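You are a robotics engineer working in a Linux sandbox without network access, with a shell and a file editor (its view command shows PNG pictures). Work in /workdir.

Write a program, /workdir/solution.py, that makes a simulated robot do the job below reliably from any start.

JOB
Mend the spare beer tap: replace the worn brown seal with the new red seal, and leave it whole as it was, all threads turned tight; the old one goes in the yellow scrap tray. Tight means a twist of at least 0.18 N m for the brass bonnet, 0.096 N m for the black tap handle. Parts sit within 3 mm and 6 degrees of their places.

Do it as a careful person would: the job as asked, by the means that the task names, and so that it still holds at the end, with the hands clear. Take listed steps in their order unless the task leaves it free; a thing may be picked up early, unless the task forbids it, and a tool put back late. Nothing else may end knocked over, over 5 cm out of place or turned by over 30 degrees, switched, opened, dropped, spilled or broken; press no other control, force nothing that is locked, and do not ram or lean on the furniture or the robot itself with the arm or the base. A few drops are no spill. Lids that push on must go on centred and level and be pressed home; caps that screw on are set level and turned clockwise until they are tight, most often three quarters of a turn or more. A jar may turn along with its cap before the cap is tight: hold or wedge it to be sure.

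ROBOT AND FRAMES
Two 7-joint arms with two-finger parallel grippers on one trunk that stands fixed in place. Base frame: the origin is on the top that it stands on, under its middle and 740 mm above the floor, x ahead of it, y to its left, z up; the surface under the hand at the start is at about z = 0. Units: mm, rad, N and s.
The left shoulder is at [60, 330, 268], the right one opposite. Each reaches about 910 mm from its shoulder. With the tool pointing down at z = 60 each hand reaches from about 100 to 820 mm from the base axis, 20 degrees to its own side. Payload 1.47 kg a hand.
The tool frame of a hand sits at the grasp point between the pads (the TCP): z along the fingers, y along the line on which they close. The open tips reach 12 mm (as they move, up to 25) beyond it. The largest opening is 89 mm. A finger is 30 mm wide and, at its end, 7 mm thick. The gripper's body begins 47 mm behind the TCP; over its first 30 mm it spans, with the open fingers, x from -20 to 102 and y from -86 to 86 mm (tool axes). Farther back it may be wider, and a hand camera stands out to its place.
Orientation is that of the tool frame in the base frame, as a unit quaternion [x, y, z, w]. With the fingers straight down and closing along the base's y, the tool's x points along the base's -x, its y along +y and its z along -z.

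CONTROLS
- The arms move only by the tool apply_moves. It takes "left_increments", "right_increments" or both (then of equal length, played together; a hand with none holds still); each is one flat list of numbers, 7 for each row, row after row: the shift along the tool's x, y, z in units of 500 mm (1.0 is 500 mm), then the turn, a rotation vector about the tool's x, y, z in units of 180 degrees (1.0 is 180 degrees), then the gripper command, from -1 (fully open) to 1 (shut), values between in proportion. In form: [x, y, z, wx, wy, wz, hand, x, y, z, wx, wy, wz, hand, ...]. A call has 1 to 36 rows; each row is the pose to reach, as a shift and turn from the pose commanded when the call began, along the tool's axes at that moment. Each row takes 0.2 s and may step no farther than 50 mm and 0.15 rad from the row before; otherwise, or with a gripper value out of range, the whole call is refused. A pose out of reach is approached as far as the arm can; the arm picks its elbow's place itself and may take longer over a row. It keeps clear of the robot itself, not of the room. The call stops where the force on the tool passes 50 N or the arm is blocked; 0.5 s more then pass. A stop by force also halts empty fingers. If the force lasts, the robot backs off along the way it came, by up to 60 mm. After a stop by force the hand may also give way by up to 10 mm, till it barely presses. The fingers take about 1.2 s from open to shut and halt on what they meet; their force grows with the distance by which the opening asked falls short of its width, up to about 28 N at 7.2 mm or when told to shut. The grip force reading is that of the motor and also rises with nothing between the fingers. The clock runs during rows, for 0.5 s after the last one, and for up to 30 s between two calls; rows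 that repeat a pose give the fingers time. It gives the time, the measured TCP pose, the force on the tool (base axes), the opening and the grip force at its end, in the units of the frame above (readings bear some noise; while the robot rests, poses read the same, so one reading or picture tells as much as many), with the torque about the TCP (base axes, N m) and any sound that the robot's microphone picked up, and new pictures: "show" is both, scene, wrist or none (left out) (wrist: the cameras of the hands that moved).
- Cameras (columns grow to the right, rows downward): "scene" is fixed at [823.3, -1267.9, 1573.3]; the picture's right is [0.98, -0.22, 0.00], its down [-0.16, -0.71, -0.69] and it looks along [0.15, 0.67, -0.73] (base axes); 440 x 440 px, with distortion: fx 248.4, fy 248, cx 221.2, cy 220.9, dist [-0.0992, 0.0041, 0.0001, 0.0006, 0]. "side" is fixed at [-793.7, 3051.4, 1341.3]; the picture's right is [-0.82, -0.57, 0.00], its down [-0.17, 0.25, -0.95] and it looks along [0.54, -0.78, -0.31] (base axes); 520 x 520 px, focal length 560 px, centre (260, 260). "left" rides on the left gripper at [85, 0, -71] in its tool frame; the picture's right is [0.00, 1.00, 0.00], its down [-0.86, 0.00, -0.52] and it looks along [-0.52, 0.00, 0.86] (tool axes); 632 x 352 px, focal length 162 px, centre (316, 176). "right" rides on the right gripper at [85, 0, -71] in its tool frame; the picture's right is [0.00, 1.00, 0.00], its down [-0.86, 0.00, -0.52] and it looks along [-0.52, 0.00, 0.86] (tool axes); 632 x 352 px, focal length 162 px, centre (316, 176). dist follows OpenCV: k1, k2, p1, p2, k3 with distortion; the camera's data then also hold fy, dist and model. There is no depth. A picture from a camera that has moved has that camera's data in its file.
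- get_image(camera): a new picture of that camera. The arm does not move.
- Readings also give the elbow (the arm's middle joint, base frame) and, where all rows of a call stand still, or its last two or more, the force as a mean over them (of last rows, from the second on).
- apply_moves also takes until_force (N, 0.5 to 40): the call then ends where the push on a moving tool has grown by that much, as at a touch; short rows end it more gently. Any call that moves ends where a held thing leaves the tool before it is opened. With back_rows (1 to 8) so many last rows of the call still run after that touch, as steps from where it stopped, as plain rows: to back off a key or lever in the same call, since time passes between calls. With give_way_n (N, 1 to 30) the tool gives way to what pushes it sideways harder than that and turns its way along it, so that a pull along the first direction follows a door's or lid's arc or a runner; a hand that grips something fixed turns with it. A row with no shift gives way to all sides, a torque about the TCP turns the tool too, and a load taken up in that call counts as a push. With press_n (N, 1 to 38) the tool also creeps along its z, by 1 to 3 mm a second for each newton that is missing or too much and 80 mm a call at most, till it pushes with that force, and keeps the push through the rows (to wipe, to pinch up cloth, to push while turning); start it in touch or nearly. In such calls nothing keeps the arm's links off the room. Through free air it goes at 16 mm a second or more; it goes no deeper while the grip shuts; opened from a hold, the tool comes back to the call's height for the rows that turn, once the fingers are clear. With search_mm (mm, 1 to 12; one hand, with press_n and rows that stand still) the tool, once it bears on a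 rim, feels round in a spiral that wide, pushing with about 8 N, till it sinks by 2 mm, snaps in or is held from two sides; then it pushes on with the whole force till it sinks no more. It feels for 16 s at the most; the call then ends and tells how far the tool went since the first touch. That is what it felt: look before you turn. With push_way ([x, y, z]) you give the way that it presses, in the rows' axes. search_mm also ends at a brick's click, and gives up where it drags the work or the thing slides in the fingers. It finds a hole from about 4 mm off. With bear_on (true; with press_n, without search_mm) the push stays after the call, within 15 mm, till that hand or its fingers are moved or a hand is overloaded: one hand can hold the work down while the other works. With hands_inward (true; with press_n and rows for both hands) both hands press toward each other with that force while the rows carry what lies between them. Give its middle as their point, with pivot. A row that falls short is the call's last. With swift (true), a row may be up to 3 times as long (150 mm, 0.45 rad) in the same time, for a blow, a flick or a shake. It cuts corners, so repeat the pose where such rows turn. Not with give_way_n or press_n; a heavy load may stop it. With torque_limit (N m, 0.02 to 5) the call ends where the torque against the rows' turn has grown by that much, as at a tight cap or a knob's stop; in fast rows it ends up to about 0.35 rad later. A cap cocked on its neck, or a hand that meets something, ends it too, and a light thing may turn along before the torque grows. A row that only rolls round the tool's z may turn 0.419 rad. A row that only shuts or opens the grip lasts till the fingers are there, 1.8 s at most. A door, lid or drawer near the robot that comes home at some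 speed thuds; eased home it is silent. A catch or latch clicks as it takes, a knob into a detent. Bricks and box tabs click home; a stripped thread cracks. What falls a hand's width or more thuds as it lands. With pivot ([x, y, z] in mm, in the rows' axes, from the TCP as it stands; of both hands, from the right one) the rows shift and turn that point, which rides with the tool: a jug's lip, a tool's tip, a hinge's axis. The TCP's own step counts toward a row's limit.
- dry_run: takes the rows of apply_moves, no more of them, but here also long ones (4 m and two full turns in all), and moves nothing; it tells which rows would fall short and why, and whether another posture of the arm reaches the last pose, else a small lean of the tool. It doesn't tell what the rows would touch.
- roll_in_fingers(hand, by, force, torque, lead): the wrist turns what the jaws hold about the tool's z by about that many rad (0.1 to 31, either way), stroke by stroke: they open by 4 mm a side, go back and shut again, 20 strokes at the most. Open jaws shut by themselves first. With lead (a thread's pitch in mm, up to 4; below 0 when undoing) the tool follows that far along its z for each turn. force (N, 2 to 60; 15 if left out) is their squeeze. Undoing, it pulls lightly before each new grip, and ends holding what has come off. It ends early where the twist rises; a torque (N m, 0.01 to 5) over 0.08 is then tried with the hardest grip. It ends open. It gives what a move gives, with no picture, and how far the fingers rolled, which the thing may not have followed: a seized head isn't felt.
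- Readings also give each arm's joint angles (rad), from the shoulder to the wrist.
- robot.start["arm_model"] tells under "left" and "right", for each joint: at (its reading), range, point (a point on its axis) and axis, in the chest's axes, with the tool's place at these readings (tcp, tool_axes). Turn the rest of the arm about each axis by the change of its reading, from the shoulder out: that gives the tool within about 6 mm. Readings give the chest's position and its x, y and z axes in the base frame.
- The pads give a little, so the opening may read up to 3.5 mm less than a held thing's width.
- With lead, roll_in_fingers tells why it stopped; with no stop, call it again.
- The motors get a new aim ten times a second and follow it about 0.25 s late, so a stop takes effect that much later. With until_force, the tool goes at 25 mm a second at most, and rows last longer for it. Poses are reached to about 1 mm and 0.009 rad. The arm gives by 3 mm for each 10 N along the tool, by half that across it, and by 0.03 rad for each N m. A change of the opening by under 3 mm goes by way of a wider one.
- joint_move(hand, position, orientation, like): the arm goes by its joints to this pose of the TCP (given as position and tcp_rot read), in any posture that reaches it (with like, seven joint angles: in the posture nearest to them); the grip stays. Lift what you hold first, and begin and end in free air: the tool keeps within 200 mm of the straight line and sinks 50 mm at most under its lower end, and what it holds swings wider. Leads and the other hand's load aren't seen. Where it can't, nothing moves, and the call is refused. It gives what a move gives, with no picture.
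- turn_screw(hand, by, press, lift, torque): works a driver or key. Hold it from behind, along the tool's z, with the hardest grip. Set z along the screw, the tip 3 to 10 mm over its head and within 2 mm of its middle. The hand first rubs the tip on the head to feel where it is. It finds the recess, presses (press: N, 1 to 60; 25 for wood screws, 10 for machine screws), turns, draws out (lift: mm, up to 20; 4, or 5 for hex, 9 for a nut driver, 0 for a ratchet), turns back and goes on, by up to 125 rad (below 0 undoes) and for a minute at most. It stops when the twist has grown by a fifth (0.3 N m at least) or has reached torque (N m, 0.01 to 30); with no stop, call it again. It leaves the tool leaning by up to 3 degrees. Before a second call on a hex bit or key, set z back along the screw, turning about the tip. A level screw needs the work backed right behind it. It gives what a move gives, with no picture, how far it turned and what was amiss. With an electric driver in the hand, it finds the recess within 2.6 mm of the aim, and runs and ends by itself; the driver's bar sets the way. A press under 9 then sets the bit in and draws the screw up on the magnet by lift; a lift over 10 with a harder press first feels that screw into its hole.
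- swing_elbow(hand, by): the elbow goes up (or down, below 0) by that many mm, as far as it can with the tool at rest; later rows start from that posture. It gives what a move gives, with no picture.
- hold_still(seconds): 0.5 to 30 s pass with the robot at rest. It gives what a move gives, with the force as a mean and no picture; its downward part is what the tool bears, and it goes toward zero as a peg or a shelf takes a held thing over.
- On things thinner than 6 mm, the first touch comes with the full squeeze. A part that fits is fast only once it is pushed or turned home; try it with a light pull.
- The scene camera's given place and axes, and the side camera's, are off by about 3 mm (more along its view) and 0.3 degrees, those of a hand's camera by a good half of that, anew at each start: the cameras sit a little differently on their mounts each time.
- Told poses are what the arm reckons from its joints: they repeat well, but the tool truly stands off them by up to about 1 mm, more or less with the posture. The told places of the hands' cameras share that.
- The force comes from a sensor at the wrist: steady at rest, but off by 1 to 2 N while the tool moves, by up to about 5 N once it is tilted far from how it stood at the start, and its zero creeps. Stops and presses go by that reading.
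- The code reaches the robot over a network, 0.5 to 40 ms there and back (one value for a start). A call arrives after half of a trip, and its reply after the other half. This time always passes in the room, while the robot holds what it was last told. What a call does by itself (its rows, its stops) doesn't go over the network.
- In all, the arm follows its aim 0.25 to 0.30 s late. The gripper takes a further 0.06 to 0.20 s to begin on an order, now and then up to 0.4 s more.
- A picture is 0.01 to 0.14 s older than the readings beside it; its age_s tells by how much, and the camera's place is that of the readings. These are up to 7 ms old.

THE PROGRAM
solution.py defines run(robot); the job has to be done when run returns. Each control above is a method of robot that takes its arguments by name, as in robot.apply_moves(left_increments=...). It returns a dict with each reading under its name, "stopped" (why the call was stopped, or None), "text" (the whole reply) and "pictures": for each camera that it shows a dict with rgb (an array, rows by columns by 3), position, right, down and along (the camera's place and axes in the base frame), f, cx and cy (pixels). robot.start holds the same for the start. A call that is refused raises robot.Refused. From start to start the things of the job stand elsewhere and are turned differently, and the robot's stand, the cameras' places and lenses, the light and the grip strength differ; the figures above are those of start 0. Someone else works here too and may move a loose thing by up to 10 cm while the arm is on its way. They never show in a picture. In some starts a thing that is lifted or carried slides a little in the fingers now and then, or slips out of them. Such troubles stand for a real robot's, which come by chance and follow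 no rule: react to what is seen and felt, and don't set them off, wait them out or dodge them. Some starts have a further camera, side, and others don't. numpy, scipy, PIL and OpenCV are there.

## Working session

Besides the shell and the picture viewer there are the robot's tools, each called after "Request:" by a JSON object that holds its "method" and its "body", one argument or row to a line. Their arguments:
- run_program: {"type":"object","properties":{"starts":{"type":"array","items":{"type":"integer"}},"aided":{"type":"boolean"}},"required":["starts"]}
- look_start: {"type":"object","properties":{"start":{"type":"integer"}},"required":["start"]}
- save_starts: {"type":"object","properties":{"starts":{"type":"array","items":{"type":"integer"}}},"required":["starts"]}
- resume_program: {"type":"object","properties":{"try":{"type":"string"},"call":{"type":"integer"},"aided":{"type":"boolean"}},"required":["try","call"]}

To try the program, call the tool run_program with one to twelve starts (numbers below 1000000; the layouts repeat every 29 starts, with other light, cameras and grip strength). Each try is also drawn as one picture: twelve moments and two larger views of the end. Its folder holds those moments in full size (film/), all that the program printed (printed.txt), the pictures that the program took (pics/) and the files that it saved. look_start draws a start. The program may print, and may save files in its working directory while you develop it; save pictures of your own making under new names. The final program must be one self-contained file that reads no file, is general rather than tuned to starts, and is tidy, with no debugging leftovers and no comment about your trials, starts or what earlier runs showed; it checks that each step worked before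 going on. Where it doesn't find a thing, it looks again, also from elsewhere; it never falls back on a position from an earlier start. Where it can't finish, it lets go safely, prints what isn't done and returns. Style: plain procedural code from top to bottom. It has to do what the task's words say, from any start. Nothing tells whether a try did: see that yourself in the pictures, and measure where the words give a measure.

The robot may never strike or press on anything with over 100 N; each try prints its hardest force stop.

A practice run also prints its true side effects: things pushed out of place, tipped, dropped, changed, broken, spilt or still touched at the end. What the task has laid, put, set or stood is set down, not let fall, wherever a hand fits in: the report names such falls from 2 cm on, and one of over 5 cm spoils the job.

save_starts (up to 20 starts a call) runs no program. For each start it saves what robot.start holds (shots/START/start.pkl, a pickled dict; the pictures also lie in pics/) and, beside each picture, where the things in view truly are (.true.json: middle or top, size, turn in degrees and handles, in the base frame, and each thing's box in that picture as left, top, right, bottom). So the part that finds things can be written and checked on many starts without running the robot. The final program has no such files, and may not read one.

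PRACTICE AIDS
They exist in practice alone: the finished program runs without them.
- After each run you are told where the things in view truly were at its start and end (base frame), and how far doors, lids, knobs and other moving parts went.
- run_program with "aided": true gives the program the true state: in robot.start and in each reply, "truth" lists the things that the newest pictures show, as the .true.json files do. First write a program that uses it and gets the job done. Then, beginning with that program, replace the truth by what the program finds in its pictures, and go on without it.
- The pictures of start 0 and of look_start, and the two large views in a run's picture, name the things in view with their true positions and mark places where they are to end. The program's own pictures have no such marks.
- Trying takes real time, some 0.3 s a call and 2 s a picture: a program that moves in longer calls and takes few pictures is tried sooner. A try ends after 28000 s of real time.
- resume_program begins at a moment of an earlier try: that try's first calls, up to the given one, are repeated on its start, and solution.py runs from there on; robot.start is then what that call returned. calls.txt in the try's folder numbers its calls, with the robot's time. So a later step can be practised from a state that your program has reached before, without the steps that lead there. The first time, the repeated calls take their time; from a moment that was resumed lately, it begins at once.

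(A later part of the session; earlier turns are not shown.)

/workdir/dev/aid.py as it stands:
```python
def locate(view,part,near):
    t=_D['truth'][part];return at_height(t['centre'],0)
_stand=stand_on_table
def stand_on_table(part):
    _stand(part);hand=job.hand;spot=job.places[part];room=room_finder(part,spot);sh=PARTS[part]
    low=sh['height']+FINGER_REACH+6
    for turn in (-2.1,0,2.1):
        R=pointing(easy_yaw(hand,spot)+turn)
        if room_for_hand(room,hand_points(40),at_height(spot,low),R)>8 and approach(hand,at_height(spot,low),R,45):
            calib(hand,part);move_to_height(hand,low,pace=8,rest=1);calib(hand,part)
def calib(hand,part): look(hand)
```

```bash
cd /workdir; cat dev/mk.sh; dev/mk.sh final; wc solution.py; sed -n 1,520p solution.py
```

```text
#!/bin/bash
cd /workdir
case $1 in
 aid) cat src/*.py dev/aid.py dev/trace.py > solution.py;;
 dev) cat src/*.py $2 dev/trace.py > solution.py;;
 final) cat src/*.py > solution.py;;
esac
python3 -c "import ast;ast.parse(open('solution.py').read())" && wc -l solution.py
1496 solution.py
 1496  8353 68171 solution.py
"""Mend the spare beer tap.

The tap's stem carries, from the bottom up, a seal, a white washer, the brass
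bonnet and the black handle. One hand takes them off and stands them on the
table, lays the worn seal in the scrap tray, and builds the stack up again on
the new seal. Lengths are in mm, angles in rad, places in the base frame.
"""
from collections import namedtuple
from functools import partial
from itertools import groupby, islice
from types import SimpleNamespace

import cv2
import numpy as np
from scipy import ndimage, optimize
from scipy.spatial.transform import Rotation

HANDS = ("right", "left")
UP = np.array([0.0, 0.0, 1.0])
FULL_OPENING = 88.7
FINGER_REACH = 25.0         # from the TCP to the finger tips
FINGER_ROOM = 13.0          # the jaws open this much wider than a part
TIP_CLEARANCE = 1.6         # of the finger tips over the table
AMPLE_ROOM = 5.0            # round the hand, by the map
SCANT_ROOM = -4.0           # the map makes things a little larger than they are
TRAVEL_HEIGHT = 290.0
SWING_HEIGHT = 400.0        # for wide swings of an arm, and for standing aside
SWING_REACH = 430.0
LEANS = (0.0, 0.35, -0.35, 0.6, -0.6, 0.75, -0.82, -0.97)    # below 0, the hand's camera is uppermost
EASY_LEANS = (-0.55, 0.6)
YAWS = np.radians(np.arange(0, 360, 15))

PITCH = 1.5                 # of both threads
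THREAD_LENGTH = 4.5
STROKE = np.radians(285)    # one turn of the wrist between two grips
STEM_TOP = 147.0
PLATE_TOP = 5.0
TRAY_SIZE = (120.0, 90.0, 26.0)
TRAY_FLOOR = 4.0

# grip: height of the TCP over the part's foot; slide: how far it may slide and still be held;
# waist: where along it a toppled part is gripped; rests: (tilt, height of the waist) in which it
# can lie on the table; settle: from how much more tilt it falls into such a rest;
# seat: height of its foot on the tap; perches: heights at which it may hang loosely on the stem;
# twist: what makes its thread tight (N m); outline: (height, radius) from the foot up;
# bores: radii of the holes in its foot and its top; likeness: how much of the outline must be seen.
RING = dict(width=22.0, height=8.0, grip=26.6, slide=7.0,
            waist=4.0, rests=[(0.0, 4.0), (np.pi / 2, 11.0)], settle=0.7,
            outline=[(0, 11.2), (8, 11.2)], bores=(5.4, 5.4), likeness=0.75)
PARTS = {
    "handle": dict(width=26.7, height=96.0, grip=78.0, slide=32.0,
                   waist=66.0, rests=[(0.0, 66.0), (1.505, 13.0)], settle=0.0,
                   seat=138.0, perches=[142.5], twist=0.096,
                   outline=[(15, 8.5), (28, 8.5), (57, 12.3), (74, 13.2), (86, 12.6), (93.4, 10.5)],
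                   bores=(0.0, 0.0), likeness=0.62),
    "bonnet": dict(width=33.0, height=27.0, grip=30.0, slide=14.0,
                   waist=14.0, rests=[(0.0, 14.0), (np.pi / 2, 16.5), (np.pi, 13.5)], settle=0.35,
                   seat=100.8, perches=[123.0, 105.5], twist=0.18,
                   outline=[(0, 16.3), (20.4, 16.6), (27.5, 13.4)], bores=(12.6, 6.0), likeness=0.7),
    "washer": dict(RING, seat=116.0, perches=[138.0, 127.0, 116.0]),
    "worn seal": dict(RING, seat=108.0, perches=[138.0, 123.0, 108.0]),
    "new seal": dict(RING, seat=108.0, perches=[138.0, 123.0, 108.0]),
}

CELL = 4.0                  # of the map of the table
MAP_X = np.arange(0.0, 720.0, CELL)
MAP_Y = np.arange(-900.0, 900.0, CELL)
MAP_LEVELS = np.array([0.0, 12.0, 21.0, 30.0, 50.0, 70.0, 100.0, 140.0, 190.0])
TALLEST = 270.0
LOW_THINGS = {"table": 0.0, "new seal": 8.0, "peg board": 20.0, "tray": TRAY_SIZE[2]}

Pose = namedtuple("Pose", "foot upward")    # of a part: the middle of its underside, and its axis

job = SimpleNamespace()     # all that is known of the robot and the table


class Unfinished(Exception):
    """The job cannot go on."""


class Setback(Exception):
    """A step went wrong in a way that allows another try."""


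class OutOfReach(Setback):
    """An arm fell short of its aim."""


# ---------------------------------------------------------------- the arms

def first(items):
    return items[0]


def at_height(place, height):
    return np.array([place[0], place[1], height], float)


def apart(one, another):
    """Distance as seen from above."""
    return np.linalg.norm(np.asarray(one)[..., :2] - np.asarray(another)[..., :2], axis=-1)


def wrapped(angle):
    return (angle + np.pi) % (2 * np.pi) - np.pi


def pointing(yaw, lean=0.0):
    """Fingers down, leant about the line on which they close, then turned about the vertical."""
    return Rotation.from_euler("ZY", [yaw, np.pi - lean])


def heading(direction):
    return np.arctan2(direction[1], direction[0])


def compass(count):
    """So many level directions, evenly spread."""
    angles = np.linspace(0, 2 * np.pi, count, endpoint=False)
    return np.c_[np.cos(angles), np.sin(angles), np.zeros(count)]


def other(hand):
    return HANDS[1 - HANDS.index(hand)]


def shoulder(hand):
    return job.arms[hand]["point"][0]


def easy_yaw(hand, place):
    """The yaw at which the wrist is in the middle of its range."""
    return heading(shoulder(hand)[:2] - place[:2])


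def arm_chain(hand, joints):
    """Tool position and axes, and each joint's point and axis, at these joint angles."""
    arm = job.arms[hand]
    turn, shift = np.eye(3), job.chest
    points, axes = [], []
    for point, axis, change in zip(arm["point"], arm["axis"], joints - arm["at"]):
        points.append(turn @ point + shift)
        axes.append(turn @ axis)
        step = cv2.Rodrigues(axes[-1] * change)[0]
        turn, shift = step @ turn, step @ (shift - points[-1]) + points[-1]
    return turn @ arm["tcp"] + shift, turn @ arm["tool_axes"].T, np.array(points), np.array(axes)


def posture(hand, position, rotation):
    """Elbow-up joint angles for a pose, well within the joints' ranges, or None."""
    arm = job.arms[hand]
    joints = np.array([heading(position - shoulder(hand)) * arm["axis"][0][2], -0.1, 0, 2.2, 0, 1.04, 0])
    moving = [0, 1, 3, 4, 5, 6]
    for _ in range(30):
        tcp, tool_axes, points, axes = arm_chain(hand, joints)
        turn = Rotation.from_matrix(rotation.as_matrix() @ tool_axes.T).as_rotvec()
        miss = np.r_[(position - tcp) / 300, turn]
        if np.abs(miss).max() < 2e-3:
            joints[6] = wrapped(joints[6])
            spare = np.minimum(joints - arm["range"][:, 0], arm["range"][:, 1] - joints)
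            easy = spare.min() > 0.1 and spare[6] > 0.3 and joints[3] > 0.8 and joints[5] > 0.15
            return joints if easy else None
        jacobian = np.c_[np.cross(axes, tcp - points) / 300, axes][moving].T
        step = np.linalg.solve(jacobian.T @ jacobian + 1e-3 * np.eye(6), jacobian.T @ miss)
        joints[moving] += step / max(1.0, np.abs(step[:5]).max() / 0.3)
    return None


def measured(hand):
    return np.array(job.reading[hand + "_position"], float), Rotation.from_quat(job.reading[hand + "_tcp_rot"])


def tcp_height(hand):
    return job.reading[hand + "_position"][2]


def opening(hand):
    return job.reading[hand + "_opening"]


def lose(part, place):
    """Note that a part is gone and has to be looked for, at this place first."""
    job.load = None
    job.on_tap.discard(part)
    job.places[part] = Pose(at_height(place, 0), UP)
    job.missing.add(part)
    job.dropped.add(part)


def check_outcome(trouble, kind=Setback):
    """Raise a Setback if the carried part has left the fingers, or the last move met with this trouble."""
    load = job.load
    if trouble or load and job.reading[load.hand + "_finger_force"] < 10:
        job.reading = job.robot.hold_still(seconds=1.0)
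    if load and opening(load.hand) < load.width - 6:
        lose(load.part, measured(load.hand)[0])
        raise Setback(f"the {load.part} slipped out of the fingers")
    if trouble:
        raise kind(trouble)


def rolled_since(rotation, hand):
    """How far the hand has rolled clockwise from this orientation."""
    return ((rotation.inv() * measured(hand)[1]).as_rotvec()[2] + 0.5) % (2 * np.pi) - 0.5


def move(hand, position=None, roll=0.0, pace=40.0, roll_pace=0.145, rest=0, **options):
    """Go straight to a position while rolling about the tool's z, by so much a row.

    Returns whether a limit among the options (until_force, torque_limit) ended the move.
    """
    start, rotation = job.aims[hand]
    way = np.zeros(3) if position is None else position - start
    steps = int(np.clip(np.ceil(max(np.linalg.norm(way) / pace, abs(roll) / roll_pace)), 1, 36 - rest))
    whole = np.r_[rotation.inv().apply(way) / 500, 0, 0, roll / np.pi]
    shares = np.minimum(np.arange(1, steps + rest + 1) / steps, 1)
    rows = np.c_[np.outer(shares, whole), np.full(len(shares), job.grips[hand])]
    job.reading = job.robot.apply_moves(**{hand + "_increments": rows.ravel().tolist()}, **options)

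    stop = job.reading["stopped"] or ""
    touched, twisted = "as much as was asked" in stop, "torque grew" in stop
    trouble, kind = "" if touched or twisted else stop, Setback
    if "out of reach" in job.reading["text"]:
        trouble, kind = f"the {hand} hand could not reach", OutOfReach
    if touched:
        gone = measured(hand)[0] - start
        way = way * (gone @ way) / max(way @ way, 1e-9)
        if np.linalg.norm(gone - way) > 0.9:    # the hand has given way to the side
            way = gone
    if twisted:
        way, roll = way * rolled_since(rotation, hand) / roll, rolled_since(rotation, hand)
    turned = rotation * Rotation.from_rotvec(roll * UP)
    pivot = options.get("pivot", np.zeros(3))
    job.aims[hand] = measured(hand) if trouble else (start + way + rotation.apply(pivot) - turned.apply(pivot), turned)
    check_outcome(trouble, kind)
    return touched or twisted


def move_to_height(hand, height, **how):
    return move(hand, at_height(job.aims[hand][0], height), **how)


def rise(hand, by, **how):
    return move(hand, job.aims[hand][0] + by * UP, **how)


def lower_load(height):
    """Lower the carrying hand till its load rests on something. Returns how far over this height that is."""
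    hand, over = job.load.hand, np.inf
    while move_to_height(hand, height - 8, pace=1.3, until_force=3):
        before, over = over, tcp_height(hand) - height
        if over < 1.5 or before - over < 0.7:
            break
        rise(hand, 1.5)
    return tcp_height(hand) - height


def draw_out(hand, position):
    """Go slowly to a position, a little more firmly each time that the load rubs. Returns whether it got there."""
    return not all(move(hand, position, pace=4, until_force=force) for force in (8, 10, 14, 18))


def set_jaws(hand, width):
    job.grips[hand] = float(np.clip(1 - 2 * width / FULL_OPENING, -1, 1))
    move(hand)
    if opening(hand) < width - 2:
        move(hand, rest=2)


def shut_on(hand, part):
    """Shut the jaws and tell whether they met something as wide as this part."""
    width = PARTS[part]["width"]
    set_jaws(hand, 0)
    if opening(hand) > width + 2:
        move(hand, rest=2)
    return width - 3.5 < opening(hand) < width + 2


def hold(hand, part, pose):
    """Note that the hand has gripped a part at this pose, and how the part lies in the tool frame."""
    position, rotation = job.aims[hand]
    job.load = SimpleNamespace(hand=hand, part=part, width=opening(hand),
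                               foot=rotation.inv().apply(pose.foot - position), upward=rotation.inv().apply(pose.upward))
    job.places.pop(part, None)
    job.sightings.pop(part, None)
    job.missing.discard(part)


def release(hand):
    job.load = None
    if job.grips[hand] == 1:
        set_jaws(hand, opening(hand) + FINGER_ROOM)


def over_table(place):
    return at_height(place, max(place[2], TRAVEL_HEIGHT))


def withdraw(hand):
    """Back out the way the hand came, then go up to the height for travelling, sidling to where the arm can."""
    if hand in job.ways_out:
        move(hand, job.ways_out.pop(hand), pace=20)
    try:
        if job.aims[hand][0][2] < TRAVEL_HEIGHT - 5:
            move_to_height(hand, TRAVEL_HEIGHT, pace=30)
    except OutOfReach:
        easier = at_height(shoulder(hand) + [350, 0, 0] - job.aims[hand][0], 0)
        move(hand, job.aims[hand][0] + 25 * easier / np.linalg.norm(easier), pace=5, until_force=4)
        raise


def joint_move(hand, position, rotation, joints):
    """Go to a pose in the posture nearest to these joint angles. Returns whether the arm found a way."""
    try:
        job.reading = job.robot.joint_move(hand=hand, position=position.tolist(),
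                                           orientation=rotation.as_quat().tolist(), like=joints.tolist())
    except job.robot.Refused:
        return False
    job.aims[hand] = measured(hand) if job.reading["stopped"] else (position, rotation)
    check_outcome(job.reading["stopped"])
    return True


def stations(hand, position, joints, least_legs):
    """(position, rotation, joint angles) that split a swing into legs which neither bow out far nor dip."""
    start = np.array(job.reading[hand + "_joint angles"])
    bow = arm_chain(hand, (start + joints) / 2)[0] - (measured(hand)[0] + position) / 2
    legs = int(np.ceil(np.sqrt(max(np.linalg.norm(bow[:2]) / 80, -bow[2] / 10, least_legs ** 2))))
    for station in np.linspace(start, joints, legs + 1)[1:-1]:
        tcp, tool_axes, _, _ = arm_chain(hand, station)
        drawn_in = shoulder(hand) + (tcp - shoulder(hand)) * min(1, SWING_REACH / apart(tcp, shoulder(hand)))
        yield at_height(drawn_in, SWING_HEIGHT), Rotation.from_matrix(tool_axes), station


def swing_to(hand, position, rotation):
    """Go by the joints to a pose high over the table. Returns whether the arm could."""
    joints = posture(hand, position, rotation)
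    if joints is None:
        return False
    withdraw(hand)
    for least_legs in (1, 3):
        for station in stations(hand, position, joints, least_legs):
            joint_move(hand, *station)
        if joint_move(hand, position, rotation, joints):
            return True
    return False


def stand_aside(hand):
    """Take a hand out of the other one's way, to its own side."""
    for reach in (420, 320):
        place = at_height(shoulder(hand) + [100, np.sign(shoulder(hand)[1]) * reach, 0], SWING_HEIGHT)
        if hand not in job.aside and swing_to(hand, place, pointing(easy_yaw(hand, place))):
            job.aside.add(hand)


def lead_in(position, rotation):
    """The point from which the hand goes along its fingers to a low position."""
    return position - 90 * rotation.apply(UP)


def has_posture_for(hand, position, rotation):
    """Whether an arm can take up a low pose, and those on its way down to it."""
    entry = lead_in(position, rotation)
    return all(posture(hand, point, rotation) is not None for point in (position, entry, over_table(entry)))


def travel(hand, place, rotation):
    """Go over the table to above a place. Returns whether the arm could."""
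    stand_aside(other(hand))
    job.aside.discard(hand)
    return swing_to(hand, over_table(place), rotation)


def in_reach(hand, waypoints):
    start, rotation = job.aims[hand]
    rows = [np.r_[rotation.inv().apply(point - start) / 500, 0, 0, 0, job.grips[hand]] for point in waypoints]
    return "every row is in reach" in job.robot.dry_run(**{hand + "_increments": np.ravel(rows).tolist()})["text"]


def approach(hand, position, rotation, short):
    """Come to so far short of a pose on the table, minding a touch. Returns whether the way was free."""
    entry = lead_in(position, rotation)
    if not (travel(hand, entry, rotation) and in_reach(hand, [entry, position, entry, job.aims[hand][0]])):
        return False
    move_to_height(hand, max(entry[2], 150), pace=30)
    if move(hand, entry, pace=5, until_force=4):
        return False
    job.ways_out[hand] = entry
    return not move(hand, position - short * rotation.apply(UP), pace=5, rest=1, until_force=4)


# ---------------------------------------------------------------- pictures

def project(view, points):
    """Column and row of base-frame points; far outside the picture for points behind the camera."""
    local = (np.asarray(points, float) - view.position) @ view.axes.T
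    depth = local[..., 2:]
    return np.where(depth > 1, view.centre + view.focal * local[..., :2] / np.maximum(depth, 1), -1e4)


def on_plane(view, pixels, height):
    """Where the rays through these pixels meet a level plane."""
    flat = (np.asarray(pixels, float) - view.centre) / view.focal
    rays = flat @ view.axes[:2] + view.axes[2]
    return view.position + rays * (height - view.position[2]) / np.minimum(rays[..., 2:], -1e-3)


def marked(mask, pixels):
    """The mask's value at these pixels; False outside the picture."""
    columns, rows = np.moveaxis(np.rint(pixels).astype(int), -1, 0)
    inside = (columns >= 0) & (columns < mask.shape[1]) & (rows >= 0) & (rows < mask.shape[0])
    return inside & mask[np.where(inside, rows, 0), np.where(inside, columns, 0)]


def gripper_boxes(width):
    """The gripper at this opening as boxes in the tool frame: fingers, knuckles and body."""
    half = width / 2
    reach = FINGER_REACH - 13 * (width / FULL_OPENING) ** 3
    boxes = []
    for side in (1, -1):
        boxes += [((-15, 15), (side * half, side * (half + 7)), (reach - 15, reach)),
                  ((-15, 15), (side * half, side * (half + 13)), (reach - 36, reach - 15)),
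                  ((-17, 17), (side * half, side * (half + 27)), (reach - 52, reach - 36)),
                  ((-19, 19), (side * min(half, 20), side * (half + 42)), (-47, reach - 52))]
    return boxes + [((-20, 20), (-half - 48, half + 48), (-77, -47)), ((-38, 38), (-66, 66), (-150, -77))]


def load_points():
    """Points round the carried part, in the tool frame."""
    load = job.load
    circle = Rotation.align_vectors([load.upward], [UP])[0].apply(compass(12))
    return np.concatenate([[load.foot], *(load.foot + height * load.upward + radius * circle
                                          for height, radius in PARTS[load.part]["outline"])])


def unhidden(view, hand):
    """Mask of the pixels that the hand's own gripper and its load leave free."""
    position, rotation = measured(hand)
    mask = np.ones(view.rgb.shape[:2], np.uint8)
    solids = [np.array(np.meshgrid(*box), float).reshape(3, -1).T for box in gripper_boxes(opening(hand))[:-1]]
    for corners in solids + ([load_points()] if job.load and job.load.hand == hand else []):
        pixels = project(view, position + rotation.apply(corners))
        cv2.fillConvexPoly(mask, cv2.convexHull(pixels.astype(np.int32)), 0)
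    mask[int(project(view, position + rotation.apply([38, 0, -52]))[1]):] = 0
    return ndimage.binary_erosion(mask, iterations=2, border_value=1)


def make_view(hand, picture):
    """A hand camera's picture, with its colours reckoned against those of the table top.

    light is the log of the brightness; red and blue are those channels' logs over the green one's.
    grain is the direction of the edges, as a vector at twice their angle.
    """
    view = SimpleNamespace(rgb=picture["rgb"], tool=measured(hand), masks={})
    view.axes = np.array([picture["right"], picture["down"], picture["along"]], float)
    view.position = np.array(picture["position"], float) + view.tool[1].apply(job.camera_shifts[hand])
    view.focal = np.array([picture["f"], picture.get("fy", picture["f"])])
    view.centre = np.array([picture["cx"], picture["cy"]]) - 0.5
    if picture.get("dist") is not None:
        lens = np.array([[view.focal[0], 0, view.centre[0]], [0, view.focal[1], view.centre[1]], [0, 0, 1]])
        view.rgb = cv2.undistort(view.rgb, lens, np.array(picture["dist"], float))
    view.free = unhidden(view, hand)

    view.tones = cv2.GaussianBlur(view.rgb.astype(np.float32), (0, 0), 0.6)
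    logs = np.log(view.tones + 8)
    slopes = (cv2.Scharr(logs, -1, 1, 0) + 1j * cv2.Scharr(logs, -1, 0, 1)) / 32
    grain = -(slopes ** 2).sum(axis=2) / ((np.abs(slopes) ** 2).sum(axis=2) + 0.08 ** 2)
    view.grain = np.dstack([grain.real, grain.imag]).astype(np.float32)

    colours = np.dstack([logs[..., 1], logs[..., 0] - logs[..., 1], logs[..., 2] - logs[..., 1]])
    grid = np.mgrid[100:460:6, -300:300:6, 0:1].reshape(3, -1).T + [0, view.position[1], 0]
    pixels = project(view, grid)
    columns, rows = np.rint(pixels[marked(view.free, pixels)]).astype(int).T
    samples = colours[rows, columns]
    if hand in job.table_colours:
        samples = samples[np.abs(samples - job.table_colours[hand])[:, 1:].max(axis=1) < 0.1]
    if len(samples) > 100:
        job.table_colours[hand] = np.median(samples, axis=0)
    table_colour = job.table_colours.get(hand, np.median(colours[view.free], axis=0))
    view.light, view.red, view.blue = np.moveaxis(colours - table_colour, -1, 0)
    return view


def look(hand):
    return make_view(hand, job.robot.get_image(camera=hand)["pictures"][hand])


def coloured_like(view, thing):
    """Mask of the pixels that have this thing's colour."""
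    if thing in view.masks:
        return view.masks[thing]
    light, red, blue = view.light, view.red, view.blue
    if thing == "table":
        mask = (light > -0.75) & (red > -0.08) & (red < 0.07) & (np.abs(blue) < 0.14)
    elif thing == "tray":
        mask = (blue < -0.4) & (red < 0.06) & (red > -0.15)
    elif thing == "peg board":
        mask = (light > -0.9) & (red > 0.06) & (red < 0.22) & (np.abs(blue) < 0.14)
    elif thing == "black":
        mask = (light < -0.7) & (red < 0.06) & (blue > -0.03)
    elif thing == "handle":
        mask = (light < -0.55 + np.maximum(blue, 0)) & (red < 0.09) & (blue > -0.14)
    elif thing == "bonnet":
        mask = (blue < -0.16) & (red > -0.15 * blue - 0.03) & (red < 0.45)
        glints_and_hollows = (light > 0.25) | (light < -0.9) & (red > 0.1)
        mask |= glints_and_hollows & ndimage.binary_dilation(ndimage.binary_opening(mask), iterations=3)
    elif thing == "washer":
        mask = (light > -0.55) & (blue - red > 0.27) & (red < -0.05)
    elif thing == "worn seal":
        mask = (light < -0.55) & (red > -0.05) & (red < 0.33) & (blue > -0.3)
        mask &= ndimage.binary_dilation(mask & (red > 0) & (blue + red > 0.11), iterations=4)
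    else:
        mask = (red > 0.3) & (blue > -0.1)
    return view.masks.setdefault(thing, mask & view.free)


# ---------------------------------------------------------------- fitting a part's shape to a picture

def visible_edges(part, pose, eye, streaks=0):
```

```bash
cd /workdir; sed -n 520,1010p solution.py
```

```text
def visible_edges(part, pose, eye, streaks=0):
    """The curves that a part shows to an eye.

    Its outline comes first, then so many streaks along its wall, then the rim of its nearer end and its holes.
    """
    shape = PARTS[part]
    heights, radii = np.array(shape["outline"], float).T
    far_bore, bore = shape["bores"]
    if (eye - pose.foot) @ pose.upward < 0:
        pose = Pose(pose.foot + heights[-1] * pose.upward, -pose.upward)
        heights, radii, bore, far_bore = heights[-1] - heights[::-1], radii[::-1], far_bore, bore
    top = heights[-1]
    level = (eye - pose.foot) @ pose.upward
    toward = eye - pose.foot - level * pose.upward
    distance = np.linalg.norm(toward)
    slopes = np.diff(radii) / np.diff(heights)
    grazing = np.arccos(np.clip((radii[:-1] + slopes * (level - heights[:-1])) / distance, -1, 1))
    angles = np.r_[np.pi * (level < heights[0]), grazing.repeat(2), np.pi * (level > top)]
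    outermost = (np.r_[angles[1:], 1] > 0) & (np.r_[0, 0, angles[1:-1]] < np.pi) | (level <= top)
    half = np.c_[heights.repeat(2), radii.repeat(2), angles][outermost]
    paths = [np.r_[half[::-1] * [1, 1, -1], half]]
    barrel = np.diff(heights).argmax()
    for angle in np.linspace(-0.6, 0.6, streaks) * grazing[barrel] if grazing[barrel] > 0.5 else []:
        paths.append(np.c_[heights[barrel:barrel + 2] + [1.5, -1.5], radii[barrel:barrel + 2], [angle] * 2])
    if bore and level > top:
        paths += [np.array([(top, radii[-1], -grazing[-1]), (top, radii[-1], grazing[-1])]),
                  np.array([(top, bore, -np.pi), (top, bore, np.pi)])]
        offset = top * distance / level
        hidden = np.arccos(np.clip((bore ** 2 - far_bore ** 2 - offset ** 2) / (2 * far_bore * offset), -1, 1))
        if far_bore <= bore and hidden < np.pi:
            paths.append(np.array([(0, far_bore, hidden), (0, far_bore, 2 * np.pi - hidden)]))
    frame = np.array([toward / distance, np.cross(pose.upward, toward) / distance, pose.upward])
    curves = []
    for path in paths:
        steps = np.diff(path, axis=0)
        along = np.r_[0, np.cumsum(np.hypot(steps[:, 0], steps[:, 1]) + path[1:, 1] * np.abs(steps[:, 2]))]
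        stations = np.linspace(0, along[-1], int(along[-1]) + 2)
        height, radius, angle = (np.interp(stations, along, values) for values in path.T)
        curves.append(pose.foot + np.c_[radius * np.cos(angle), radius * np.sin(angle), height] @ frame)
    return curves


def either_side(view, curves, shifts, gap):
    """For each shift of the curves, the pixels that lie so far inside and outside them, where they are in sight."""
    points = np.concatenate(curves)
    normals = np.concatenate([np.gradient(project(view, curve), axis=0)[:, ::-1] * [1, -1] for curve in curves])
    normals /= np.linalg.norm(normals, axis=1, keepdims=True) + 1e-9
    shown = marked(view.free, project(view, points))
    pixels = project(view, points[shown] + shifts[:, None])
    return pixels + gap * normals[shown], pixels - gap * normals[shown]


def colour_match(view, part, pose, shifts):
    """For each shift of a part, the share of its outline that has the part's colour inside and another outside."""
    outline = visible_edges(part, pose, view.position)[0]
    depth = max((pose.foot - view.position) @ view.axes[2], 50)
    gap = max(0.1 * PARTS[part]["width"] * view.focal[0] / depth, 1.4)
    inside, outside = either_side(view, [outline], shifts, gap)
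    mask = coloured_like(view, part)
    return (marked(mask, inside) & ~marked(mask, outside)).sum(axis=1) / max(inside.shape[1], 0.8 * len(outline))


def edge_match(view, part, pose, shifts):
    """For each shift of a part, how sharply the picture changes across the part's edges."""
    sides = either_side(view, visible_edges(part, pose, view.position), shifts, 0.7)
    if not sides[0].size:
        return np.zeros(len(shifts))
    inside, outside = (cv2.remap(view.tones, pixels.astype(np.float32), None, cv2.INTER_CUBIC,
                                 borderMode=cv2.BORDER_REPLICATE) for pixels in sides)
    return np.sqrt(np.linalg.norm(inside - outside, axis=-1)).mean(axis=1)


def grain_match(view, part, pose, shifts):
    """For each shift of a part, the length in pixels over which its edges and streaks run with the picture's grain."""
    curves = visible_edges(part, pose, view.position, streaks=5)
    points = np.concatenate(curves)
    steps = np.concatenate([np.gradient(project(view, curve), axis=0) @ [1, 1j] for curve in curves])
    wanted = steps ** 2 / (np.abs(steps) + 1e-9) * marked(view.free, project(view, points))
    wanted[len(curves[0]):] *= 0.4
    grain = cv2.remap(view.grain, project(view, points + shifts[:, None]).astype(np.float32), None, cv2.INTER_LINEAR)
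    return grain[..., 0] @ wanted.real + grain[..., 1] @ wanted.imag


def best_fit(match, view, part, pose, span, steps):
    """Slide a part about on its level, within span and in ever finer steps. Returns the best match and its pose."""
    for step in steps:
        ticks = np.arange(-span, span + step / 2, step)
        shifts = np.array(np.meshgrid(ticks, ticks, [0.0])).reshape(3, -1).T
        scores = match(view, part, pose, shifts)
        pose, span = Pose(pose.foot + shifts[scores == scores.max()].mean(axis=0), pose.upward), step
    return scores.max(), pose


# ---------------------------------------------------------------- room to move

def map_cells():
    return np.stack(np.meshgrid(MAP_X, MAP_Y, indexing="ij"), axis=-1)


def cell_of(points):
    return (np.clip(np.rint((points[..., 0] - MAP_X[0]) / CELL).astype(int), 0, len(MAP_X) - 1),
            np.clip(np.rint((points[..., 1] - MAP_Y[0]) / CELL).astype(int), 0, len(MAP_Y) - 1))


def add_to_map(view):
    """Lower the map of heights wherever this view sees past a point to the table or to something known to be low."""
    cells = map_cells()
    near = apart(cells, view.position) < 1.4 * view.position[2]
    for level in MAP_LEVELS[MAP_LEVELS < view.position[2] - 60]:
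        lower = np.any([coloured_like(view, thing) for thing, top in LOW_THINGS.items() if top <= level], axis=0)
        open_cells = near & (job.heights > level)
        pixels = project(view, np.c_[cells[open_cells], np.full(open_cells.sum(), level)])
        job.heights[open_cells] = np.where(marked(ndimage.median_filter(lower, 3), pixels), level, job.heights[open_cells])


def tray_depth(points):
    """How far points lie within the tray's rim, as seen from above; below 0 outside it."""
    across = np.abs((points[..., :2] - job.tray.middle[:2]) @ job.tray.axes.T)
    return (np.array(TRAY_SIZE[:2]) / 2 - across).min(axis=-1)


def plate_depth(points):
    """How far points lie within the edge of the tap's foot plate; below 0 outside it."""
    axes = np.array([job.to_column, job.to_column[::-1] * [-1, 1]])
    return 45 - np.abs((points[..., :2] - job.axis - 65 * job.to_column) @ axes.T).max(axis=-1)


def floor_under(place):
    return TRAY_FLOOR if tray_depth(place) > 0 else PLATE_TOP if plate_depth(place) > 0 else 0.0


def rods(skip):
    """The tap, the tray's walls and the loose parts, but for one, as rods: (one end, other end, radius)."""
    def point(back, height):
        return at_height(job.axis + back * job.to_column, height)

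    found = [(point(65, 0), point(65, 100), 24), (point(38, 90), point(45, 90), 21),     # column and flange
             (point(45, 90), point(-20, 90), 13), (point(0, 97), point(0, 112), 18),    # body
             (point(-25, 88), point(-42, 70), 8), (point(-42, 70), point(-47, 36), 7),  # spout
             (point(0, 112), point(0, STEM_TOP), 6)]
    if "handle" in job.on_tap:
        found.append((point(0, STEM_TOP), point(0, 226), 15))
    corners = job.tray.middle[:2] + np.array([(1, 1), (1, -1), (-1, -1), (-1, 1)]) * TRAY_SIZE[:2] / 2 @ job.tray.axes
    found += [(at_height(corners[side - 1], height), at_height(corners[side], height), 4)
              for side in range(4) for height in (8, 22)]
    for part, (foot, upward) in job.places.items():
        if part != skip:
            radius = PARTS[part]["width"] / 2 + (12 if part == "handle" else 2)
            found.append((foot - 4 * upward, foot + (PARTS[part]["height"] - 8) * upward, radius))
    return found


def footprint(part):
    """Mask of the map's cells that a loose part hides."""
    return apart(map_cells(), waist_of(part, job.places[part])) < PARTS[part]["width"] / 2 + 10


def room_finder(part):
    """A function that tells how much room there is round points, with this part left out."""
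    cells = map_cells()
    ceiling = np.where(apart(cells, job.axis - 15 * job.to_column) < 45, MAP_LEVELS[1], TALLEST)
    ceiling[plate_depth(cells) > -13] = MAP_LEVELS[1]
    ceiling[tray_depth(cells) > -8] = 0
    heights = np.where(plate_depth(cells) > 0, MAP_LEVELS[1], np.minimum(job.heights, ceiling))
    if part in job.places:
        heights[footprint(part)] = 0
    distances = np.array([ndimage.distance_transform_edt(heights <= level) - ndimage.distance_transform_edt(heights > level)
                          for level in MAP_LEVELS])
    distances = CELL * (distances - np.sign(distances) / 2)
    obstacles = rods(part)

    def room(points):
        level = np.maximum(np.searchsorted(MAP_LEVELS, points[..., 2], "right") - 1, 0)
        least = np.where(points[..., 2] > TALLEST, 1e3, distances[(level, *cell_of(points))])
        for start, end, radius in obstacles:
            share = np.clip((points - start) @ (end - start) / ((end - start) @ (end - start)), 0, 1)
            nearest = start + share[..., None] * (end - start)
            least = np.minimum(least, np.linalg.norm(points - nearest, axis=-1) - radius)
        return least

    return room


def hand_points(width):
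    """Points all through the gripper, the gap between its fingers, its camera and the wrist, in the tool frame."""
    boxes = gripper_boxes(width) + [((-15, 15), (-width / 2, width / 2), (-10, FINGER_REACH)),
                                    ((20, 70), (-42, 42), (-115, -47)), ((70, 104), (-42, 42), (-115, -66)),
                                    ((-48, 48), (-48, 48), (-290, -150))]
    clouds = []
    for box in boxes:
        spacing = 7 if box[2][1] > -20 else 17
        ticks = [np.linspace(low, high, int(abs(high - low) / spacing) + 2) for low, high in box]
        clouds.append(np.array(np.meshgrid(*ticks)).reshape(3, -1).T)
    return np.concatenate(clouds)


def room_for_hand(room, cloud, position, rotation):
    """The least room round the hand at a pose and on its way there."""
    points, entry = rotation.apply(cloud), lead_in(position, rotation)
    return min(room(points + station).min() for station in [*np.linspace(position, entry, 4), entry + 40 * UP])


def waist_of(part, pose):
    return pose.foot + PARTS[part]["waist"] * pose.upward


def tip_drop(rotation):
    """How far the lowest corner of the finger tips lies under the TCP."""
    across, _, fingers = rotation.as_matrix().T
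    return 15 * abs(across[2]) - FINGER_REACH * fingers[2]


def resting_pose(part, place, rest, direction):
    """The pose of a part that rests with its waist over a place, tilted toward a level direction."""
    tilt, height = rest
    upward = Rotation.from_euler("ZY", [heading(direction), tilt]).apply(UP)
    return Pose(place + height * UP - PARTS[part]["waist"] * upward, upward)


def best_rest(part, upward):
    """The most upright rest into which a part with this axis in the tool frame can be put, and the lean for that."""
    shape = PARTS[part]
    standing = np.arctan2(-upward[0], -upward[2])
    choices = []
    for rest in shape["rests"]:
        exact = min(wrapped(standing + rest[0]), wrapped(standing - rest[0]), key=abs)
        lean = np.clip(np.clip(exact, *EASY_LEANS), exact - shape["settle"], exact + shape["settle"])
        choices.append((max(0, min(LEANS) - lean - 0.05, lean - max(LEANS) - 0.03), rest, lean))
    return min(choices)[1:]


def grip_position(part, pose, rotation):
    """Where the TCP must be to grip a part. A leaning hand takes a flat ring with the lower corner of its pads."""
    shape = PARTS[part]
    across, _, fingers = rotation.as_matrix().T
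    waist, upright = waist_of(part, pose), pose.upward[2] > 0.5
    pinch = (FINGER_REACH - 4) * fingers
    if upright and shape["height"] < 10:
        pinch = pinch - 10 * np.sign(round(across[2], 1)) * across
    tips = floor_under(waist) + (shape["grip"] - FINGER_REACH if upright else TIP_CLEARANCE)
    return at_height(waist - pinch, tips + tip_drop(rotation))


def grips(part, pose):
    """(rank, position, rotation) of the grips on a part. The rank begins with the tilt at which it can be put down."""
    for yaw in YAWS if abs(pose.upward[2]) > 0.5 else heading(pose.upward) + np.array([0, np.pi]):
        for lean in LEANS:
            rotation = pointing(yaw, lean)
            rest, next_lean = best_rest(part, rotation.inv().apply(pose.upward))
            yield (rest[0], round(max(abs(lean), abs(next_lean)), 2)), grip_position(part, pose, rotation), rotation


def mishaps_at(position, rotation):
    """How often something has gone wrong with a hand in about this pose."""
    return sum(apart(position, where) < 80 and (rotation * turn.inv()).magnitude() < 0.3 for where, turn in job.mishaps)


def ways_to_reach(part, hands, choices, least_room):
    """Those ranked poses for handling a part that have room and reach, as (hand, position, rotation), the best first."""
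    room, cloud = room_finder(part), hand_points(PARTS[part]["width"] + FINGER_ROOM)
    if job.load:
        cloud = np.r_[cloud, load_points()]
    doubtful = []
    for _, group in groupby(sorted(choices, key=first), first):
        ways = [(room_for_hand(room, cloud, position, rotation), position, rotation) for _, position, rotation in group]
        for hand in hands:
            easy = pointing(easy_yaw(hand, ways[0][1])).inv()
            for spare, position, rotation in sorted(ways, key=lambda way: 2 * (easy * way[2]).magnitude() - min(way[0], 25)):
                if spare > least_room and has_posture_for(hand, position, rotation):
                    if spare > AMPLE_ROOM and not mishaps_at(position, rotation):
                        yield hand, position, rotation
                    else:
                        doubtful.append(((mishaps_at(position, rotation), -spare), hand, position, rotation))
    for way in sorted(doubtful, key=first):
        yield way[1:]


def ways_to_set_down(place, least_room):
    """(position, rotation, pose of the part) for putting the carried part down, so that it can be righted if need be."""
    load = job.load
    rest, lean = best_rest(load.part, load.upward)
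    choices = []
    for yaw in YAWS:
        rotation = pointing(yaw, lean)
        position = place + rest[1] * UP - rotation.apply(waist_of(load.part, load))
        choices.append((0, at_height(position, max(position[2], place[2] + tip_drop(rotation))), rotation))
    for _, position, rotation in list(ways_to_reach(load.part, [load.hand], choices, least_room)):
        pose = resting_pose(load.part, place, rest, rotation.apply(load.upward))
        righting = (grip for grip in grips(load.part, pose) if grip[0][0] < rest[0])
        if rest[0] == 0 or any(ways_to_reach(load.part, HANDS, righting, 2 * AMPLE_ROOM)):
            yield position, rotation, pose


def free_spots(part, hands):
    """Bare places near the tap where these hands can stand a part, the best first."""
    room = room_finder(part)
    offsets = np.mgrid[-240:241:20, -300:301:20, 0:1].reshape(3, -1).T
    spots = at_height(job.axis, 0) + offsets
    merit = (np.minimum(room(spots + UP), 55) + 0.6 * np.minimum(room(spots + 80 * UP), 120)
             - 0.1 * apart(spots, job.axis) - 0.3 * np.maximum(220 - spots[:, 0], 0)
             - 0.4 * np.maximum(300 - apart(spots, shoulder(other(job.hand))), 0))
    if part == "handle":
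        for place in [job.tray.middle, *(pose.foot for pose in job.places.values())]:
            merit += 0.5 * np.minimum(apart(spots, place), 170)
        for share in (0.2, 0.4, 0.6, 0.8):
            merit -= 4 * np.maximum(35 - room(at_height(job.axis, 200) + share * offsets), 0)
    merit[(room(spots + UP) < 30) | (tray_depth(spots) > -30)] = -np.inf
    while merit.max() > -np.inf:
        spot = spots[merit.argmax()]
        merit[merit.argmax()] = -np.inf
        if all(has_posture_for(hand, spot + shift + RING["grip"] * UP, pointing(easy_yaw(hand, spot)))
               for hand in hands for shift in ([20, 20, 0], [20, -20, 0], [-20, 20, 0], [-20, -20, 0])):
            merit[apart(spots, spot) < 45] = -np.inf
            yield spot


# ---------------------------------------------------------------- finding things

def spot_tap(views, around, span, step):
    """The place where the views best show a slim black handle over a brass bonnet, and how well (up to 1)."""
    ticks = [np.arange(-reach, reach + step, step) for reach in span]
    places = np.array(np.meshgrid(*ticks, [0.0])).reshape(3, -1).T + at_height(around, 0)
    total, seen = np.zeros(len(places)), np.zeros(len(places))
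    for view in views:
        black, brass = coloured_like(view, "black"), coloured_like(view, "bonnet")
        brass = ndimage.binary_closing(brass, iterations=2)
        toward = at_height(view.position, 0) - places
        toward /= np.linalg.norm(toward, axis=1, keepdims=True) + 1e-9
        beside = np.cross(toward, UP)

        def share(mask, offsets):
            return np.mean([marked(mask, project(view, places + front * toward + side * beside + height * UP))
                            for front, side, height in offsets], axis=0)

        handle = [(0, side, height) for side in (-9, 0, 9) for height in (195, 210, 225)] + [(-7, 0, 230)]
        air = [(0, side, height) for side in (-22, 22) for height in (210, 228)] + [(-22, 0, 238)]
        bonnet = [(14, 0, 108), (14, 0, 118), (10, 10, 114), (10, -10, 114), (2, 14, 114), (2, -14, 114)]
        visible = share(view.free, handle + bonnet) > 0.9
        total += visible * (0.6 * share(black, handle) + 0.4 * share(brass, bonnet) - 0.4 * share(black, air))
        seen += visible
    score = total / np.maximum(seen, 2)
    return places[score >= score.max() - 0.03].mean(axis=0)[:2] if step < 2 else places[score.argmax(), :2], score.max()


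def spot_column(views):
    """The direction from the tap's stem to its dark column."""
    ways = compass(180)
    tops = at_height(job.axis, 108) + 65 * ways[:, None] + 17 * ways[None, ::15]
    score = sum(marked(coloured_like(view, "black"), project(view, tops)).mean(axis=1) for view in views)
    way = ways[score > 0.9 * score.max()].mean(axis=0)[:2]
    return way / np.linalg.norm(way)


def look_round(hand, place):
    """Views from high over a place, with the hand turned to several sides."""
    return [look(hand) for turn in (-2.3, -0.8, 0.8, 2.3)
            if travel(hand, at_height(place, 310), pointing(easy_yaw(hand, place) + turn))]


def lookouts(near):
    """(hand, place) from which to search the table, the nearest to this place first."""
    places = [np.array([x, y]) for x in (220.0, 400.0) for y in np.arange(-600.0, 601.0, 200.0)]
    return [(nearer_hand(place), place) for place in sorted(places, key=lambda place: apart(place, near))]


def strain(hand, place):
    """How far a place lies outside the ring in which a hand works with ease."""
    distance = apart(place, shoulder(hand))
    return max(0, 265 - distance, distance - 570) + 0.03 * abs(distance - 430)


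def nearer_hand(place):
    return min(HANDS, key=lambda hand: strain(hand, place) + 6 * (hand in job.aside))


def find_tap():
    """Find the tap and map the table round it. Returns the views taken."""
    views = [make_view(hand, job.reading["pictures"][hand]) if hand in job.reading["pictures"] else look(hand)
             for hand in HANDS]
    elsewhere = lookouts((measured("left")[0] + measured("right")[0]) / 2)
    while True:
        guess, score = spot_tap(views, (350, 0), (250, 750), 5)
        if score > 0.25:
            job.hand = nearer_hand(guess)
            close = look_round(job.hand, guess)
            views += close
            job.axis, score = spot_tap(close, guess, (45, 45), 1)
            if score > 0.6:
                break
        if not elsewhere:
            raise Unfinished("the tap was not found")
        views += look_round(*elsewhere.pop(0))
    job.to_column = spot_column(close)
    for view in views:
        add_to_map(view)
    return views[::-1]


def spot_tray(views):
    """The middle of the yellow tray's floor and the directions of its sides, if a view shows the whole tray."""
    found = [(16, None)]
    for view in views:
        mask = ndimage.binary_closing(ndimage.binary_opening(coloured_like(view, "tray")), iterations=2)
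        in_sight = ndimage.binary_erosion(view.free, iterations=4)
        for outline in cv2.findContours(mask.astype(np.uint8), cv2.RETR_EXTERNAL, cv2.CHAIN_APPROX_NONE)[0]:
            rim = on_plane(view, outline[:, 0], TRAY_SIZE[2] - 4)[:, :2].astype(np.float32)
            if cv2.contourArea(rim) > 0.55 * TRAY_SIZE[0] * TRAY_SIZE[1] and marked(in_sight, outline).all():
                middle, sides, angle = cv2.minAreaRect(rim)
                turn = Rotation.from_euler("z", angle + 90 * (sides[1] > sides[0]), degrees=True)
                tray = SimpleNamespace(middle=at_height(middle, TRAY_FLOOR), axes=turn.as_matrix()[:2, :2].T)
                found.append((np.abs(np.sort(sides)[::-1] - TRAY_SIZE[:2]).max(), tray))
    return min(found, key=first)[1]


def ground_share(view, place, radii, *grounds):
    """The share of circles round a place that is coloured like one of these grounds, of what is in sight."""
    pixels = project(view, np.concatenate([place + radius * compass(36) for radius in radii]))
    bare = np.any([marked(coloured_like(view, ground), pixels) for ground in grounds], axis=0)
    return (bare.sum() + 1) / (marked(view.free, pixels).sum() + 1)


def stances(view, part, pixel, room=None):
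    """The poses in which a part may rest with its waist at a pixel: upright and, if it fell, in its other rests.

    With room, those are left out that lie in or behind something that was there before.
    """
    for tilt, height in PARTS[part]["rests"][:None if part in job.dropped else 1]:
        floor = floor_under(on_plane(view, pixel, height))
        place = at_height(on_plane(view, pixel, floor + height), floor)
        sight = np.linspace(on_plane(view, pixel, floor + max(height, 10)), view.position, 80)
        if room is None or room(np.r_[sight, [place + 10 * UP]]).min() > 2:
            for direction in compass(48 if np.sin(tilt) > 0.5 else 1):
                yield resting_pose(part, place, (tilt, height), direction)


def patches(view, part):
    """The pixels over the table that lie amid a patch of a part's colour and roughly its width."""
    mask = ndimage.binary_fill_holes(coloured_like(view, part))
    inset = cv2.GaussianBlur(cv2.distanceTransform(mask.astype(np.uint8), cv2.DIST_L2, 5), (0, 0), 1)
    peaks = (inset > 1) & (inset == ndimage.maximum_filter(inset, 9))
    pixels = np.argwhere(peaks)[:, ::-1]
    places = on_plane(view, pixels, PARTS[part]["width"] / 2)
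    sizes = 2 * inset[peaks] * ((places - view.position) @ view.axes[2]) / view.focal[0] / PARTS[part]["width"]
    return pixels[(sizes > 0.3) & (sizes < 2) & (places[:, 0] > 30) & (places[:, 0] < 680)
                  & (apart(places, view.position) < 1.4 * view.position[2])]


def spot_part(views, part, wary=True):
    """The pose in which the views best show a part on the table, or None. Its last known place is favoured.

    When wary, a part that has been handled is looked for only where the table was bare before.
    """
    last = waist_of(part, job.places[part])
    room = room_finder(part) if wary and part != "new seal" else None
    found = []
    for view in views:
        choices = [stances(view, part, pixel, room) for pixel in patches(view, part)]
        if part not in job.missing and marked(view.free, project(view, last)):
            choices.append(stances(view, part, project(view, last)))
        for poses in choices:
            fits = [best_fit(colour_match, view, part, pose, 12, (2, 0.7)) for pose in poses]
            if not fits:
                continue
            score, pose = max(fits, key=first)
            place = at_height(waist_of(part, pose), 0)
            ground = ground_share(view, place, (28, 40), "table", "tray")
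            if score > PARTS[part]["likeness"] and ground > 0.2 and not (wary and is_decoy(part, place)):
                merit = score + 0.2 * ground - 0.1 * np.log1p(apart(place, last) / 50) - 0.08 * misses_at(part, place)
                found.append((merit, view, place, [pose for share, pose in fits if share > score - 0.25]))
    if not found:
        return None
    _, view, place, poses = max(found, key=first)
    job.sightings[part] = list(views) + (job.sightings.get(part, [])[:8] if apart(place, last) < 8 else [])
    pose = poses[0]
    if part in job.dropped:
        pose = best_fit(grain_match, view, part, max(poses, key=lambda pose: support(part, pose)), 7.5, (1.5, 0.5))[1]
    return best_fit(edge_match, view, part, pose, 3.5, (0.5, 0.1))[1]


def support(part, pose):
    """How well the views taken since a part last moved bear out this pose."""
    return sum(best_fit(grain_match, view, part, pose, 7.5, (1.5, 0.5))[0] for view in job.sightings[part])


def misses_at(part, place):
    """How often a hand has come to this place for a part in vain."""
    return sum(name == part and apart(where, place) < 25 for name, where in job.misses)


def is_decoy(part, place):
    """Whether what looks like a missing part at this place is likely something else, such as the pale foot plate."""
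```

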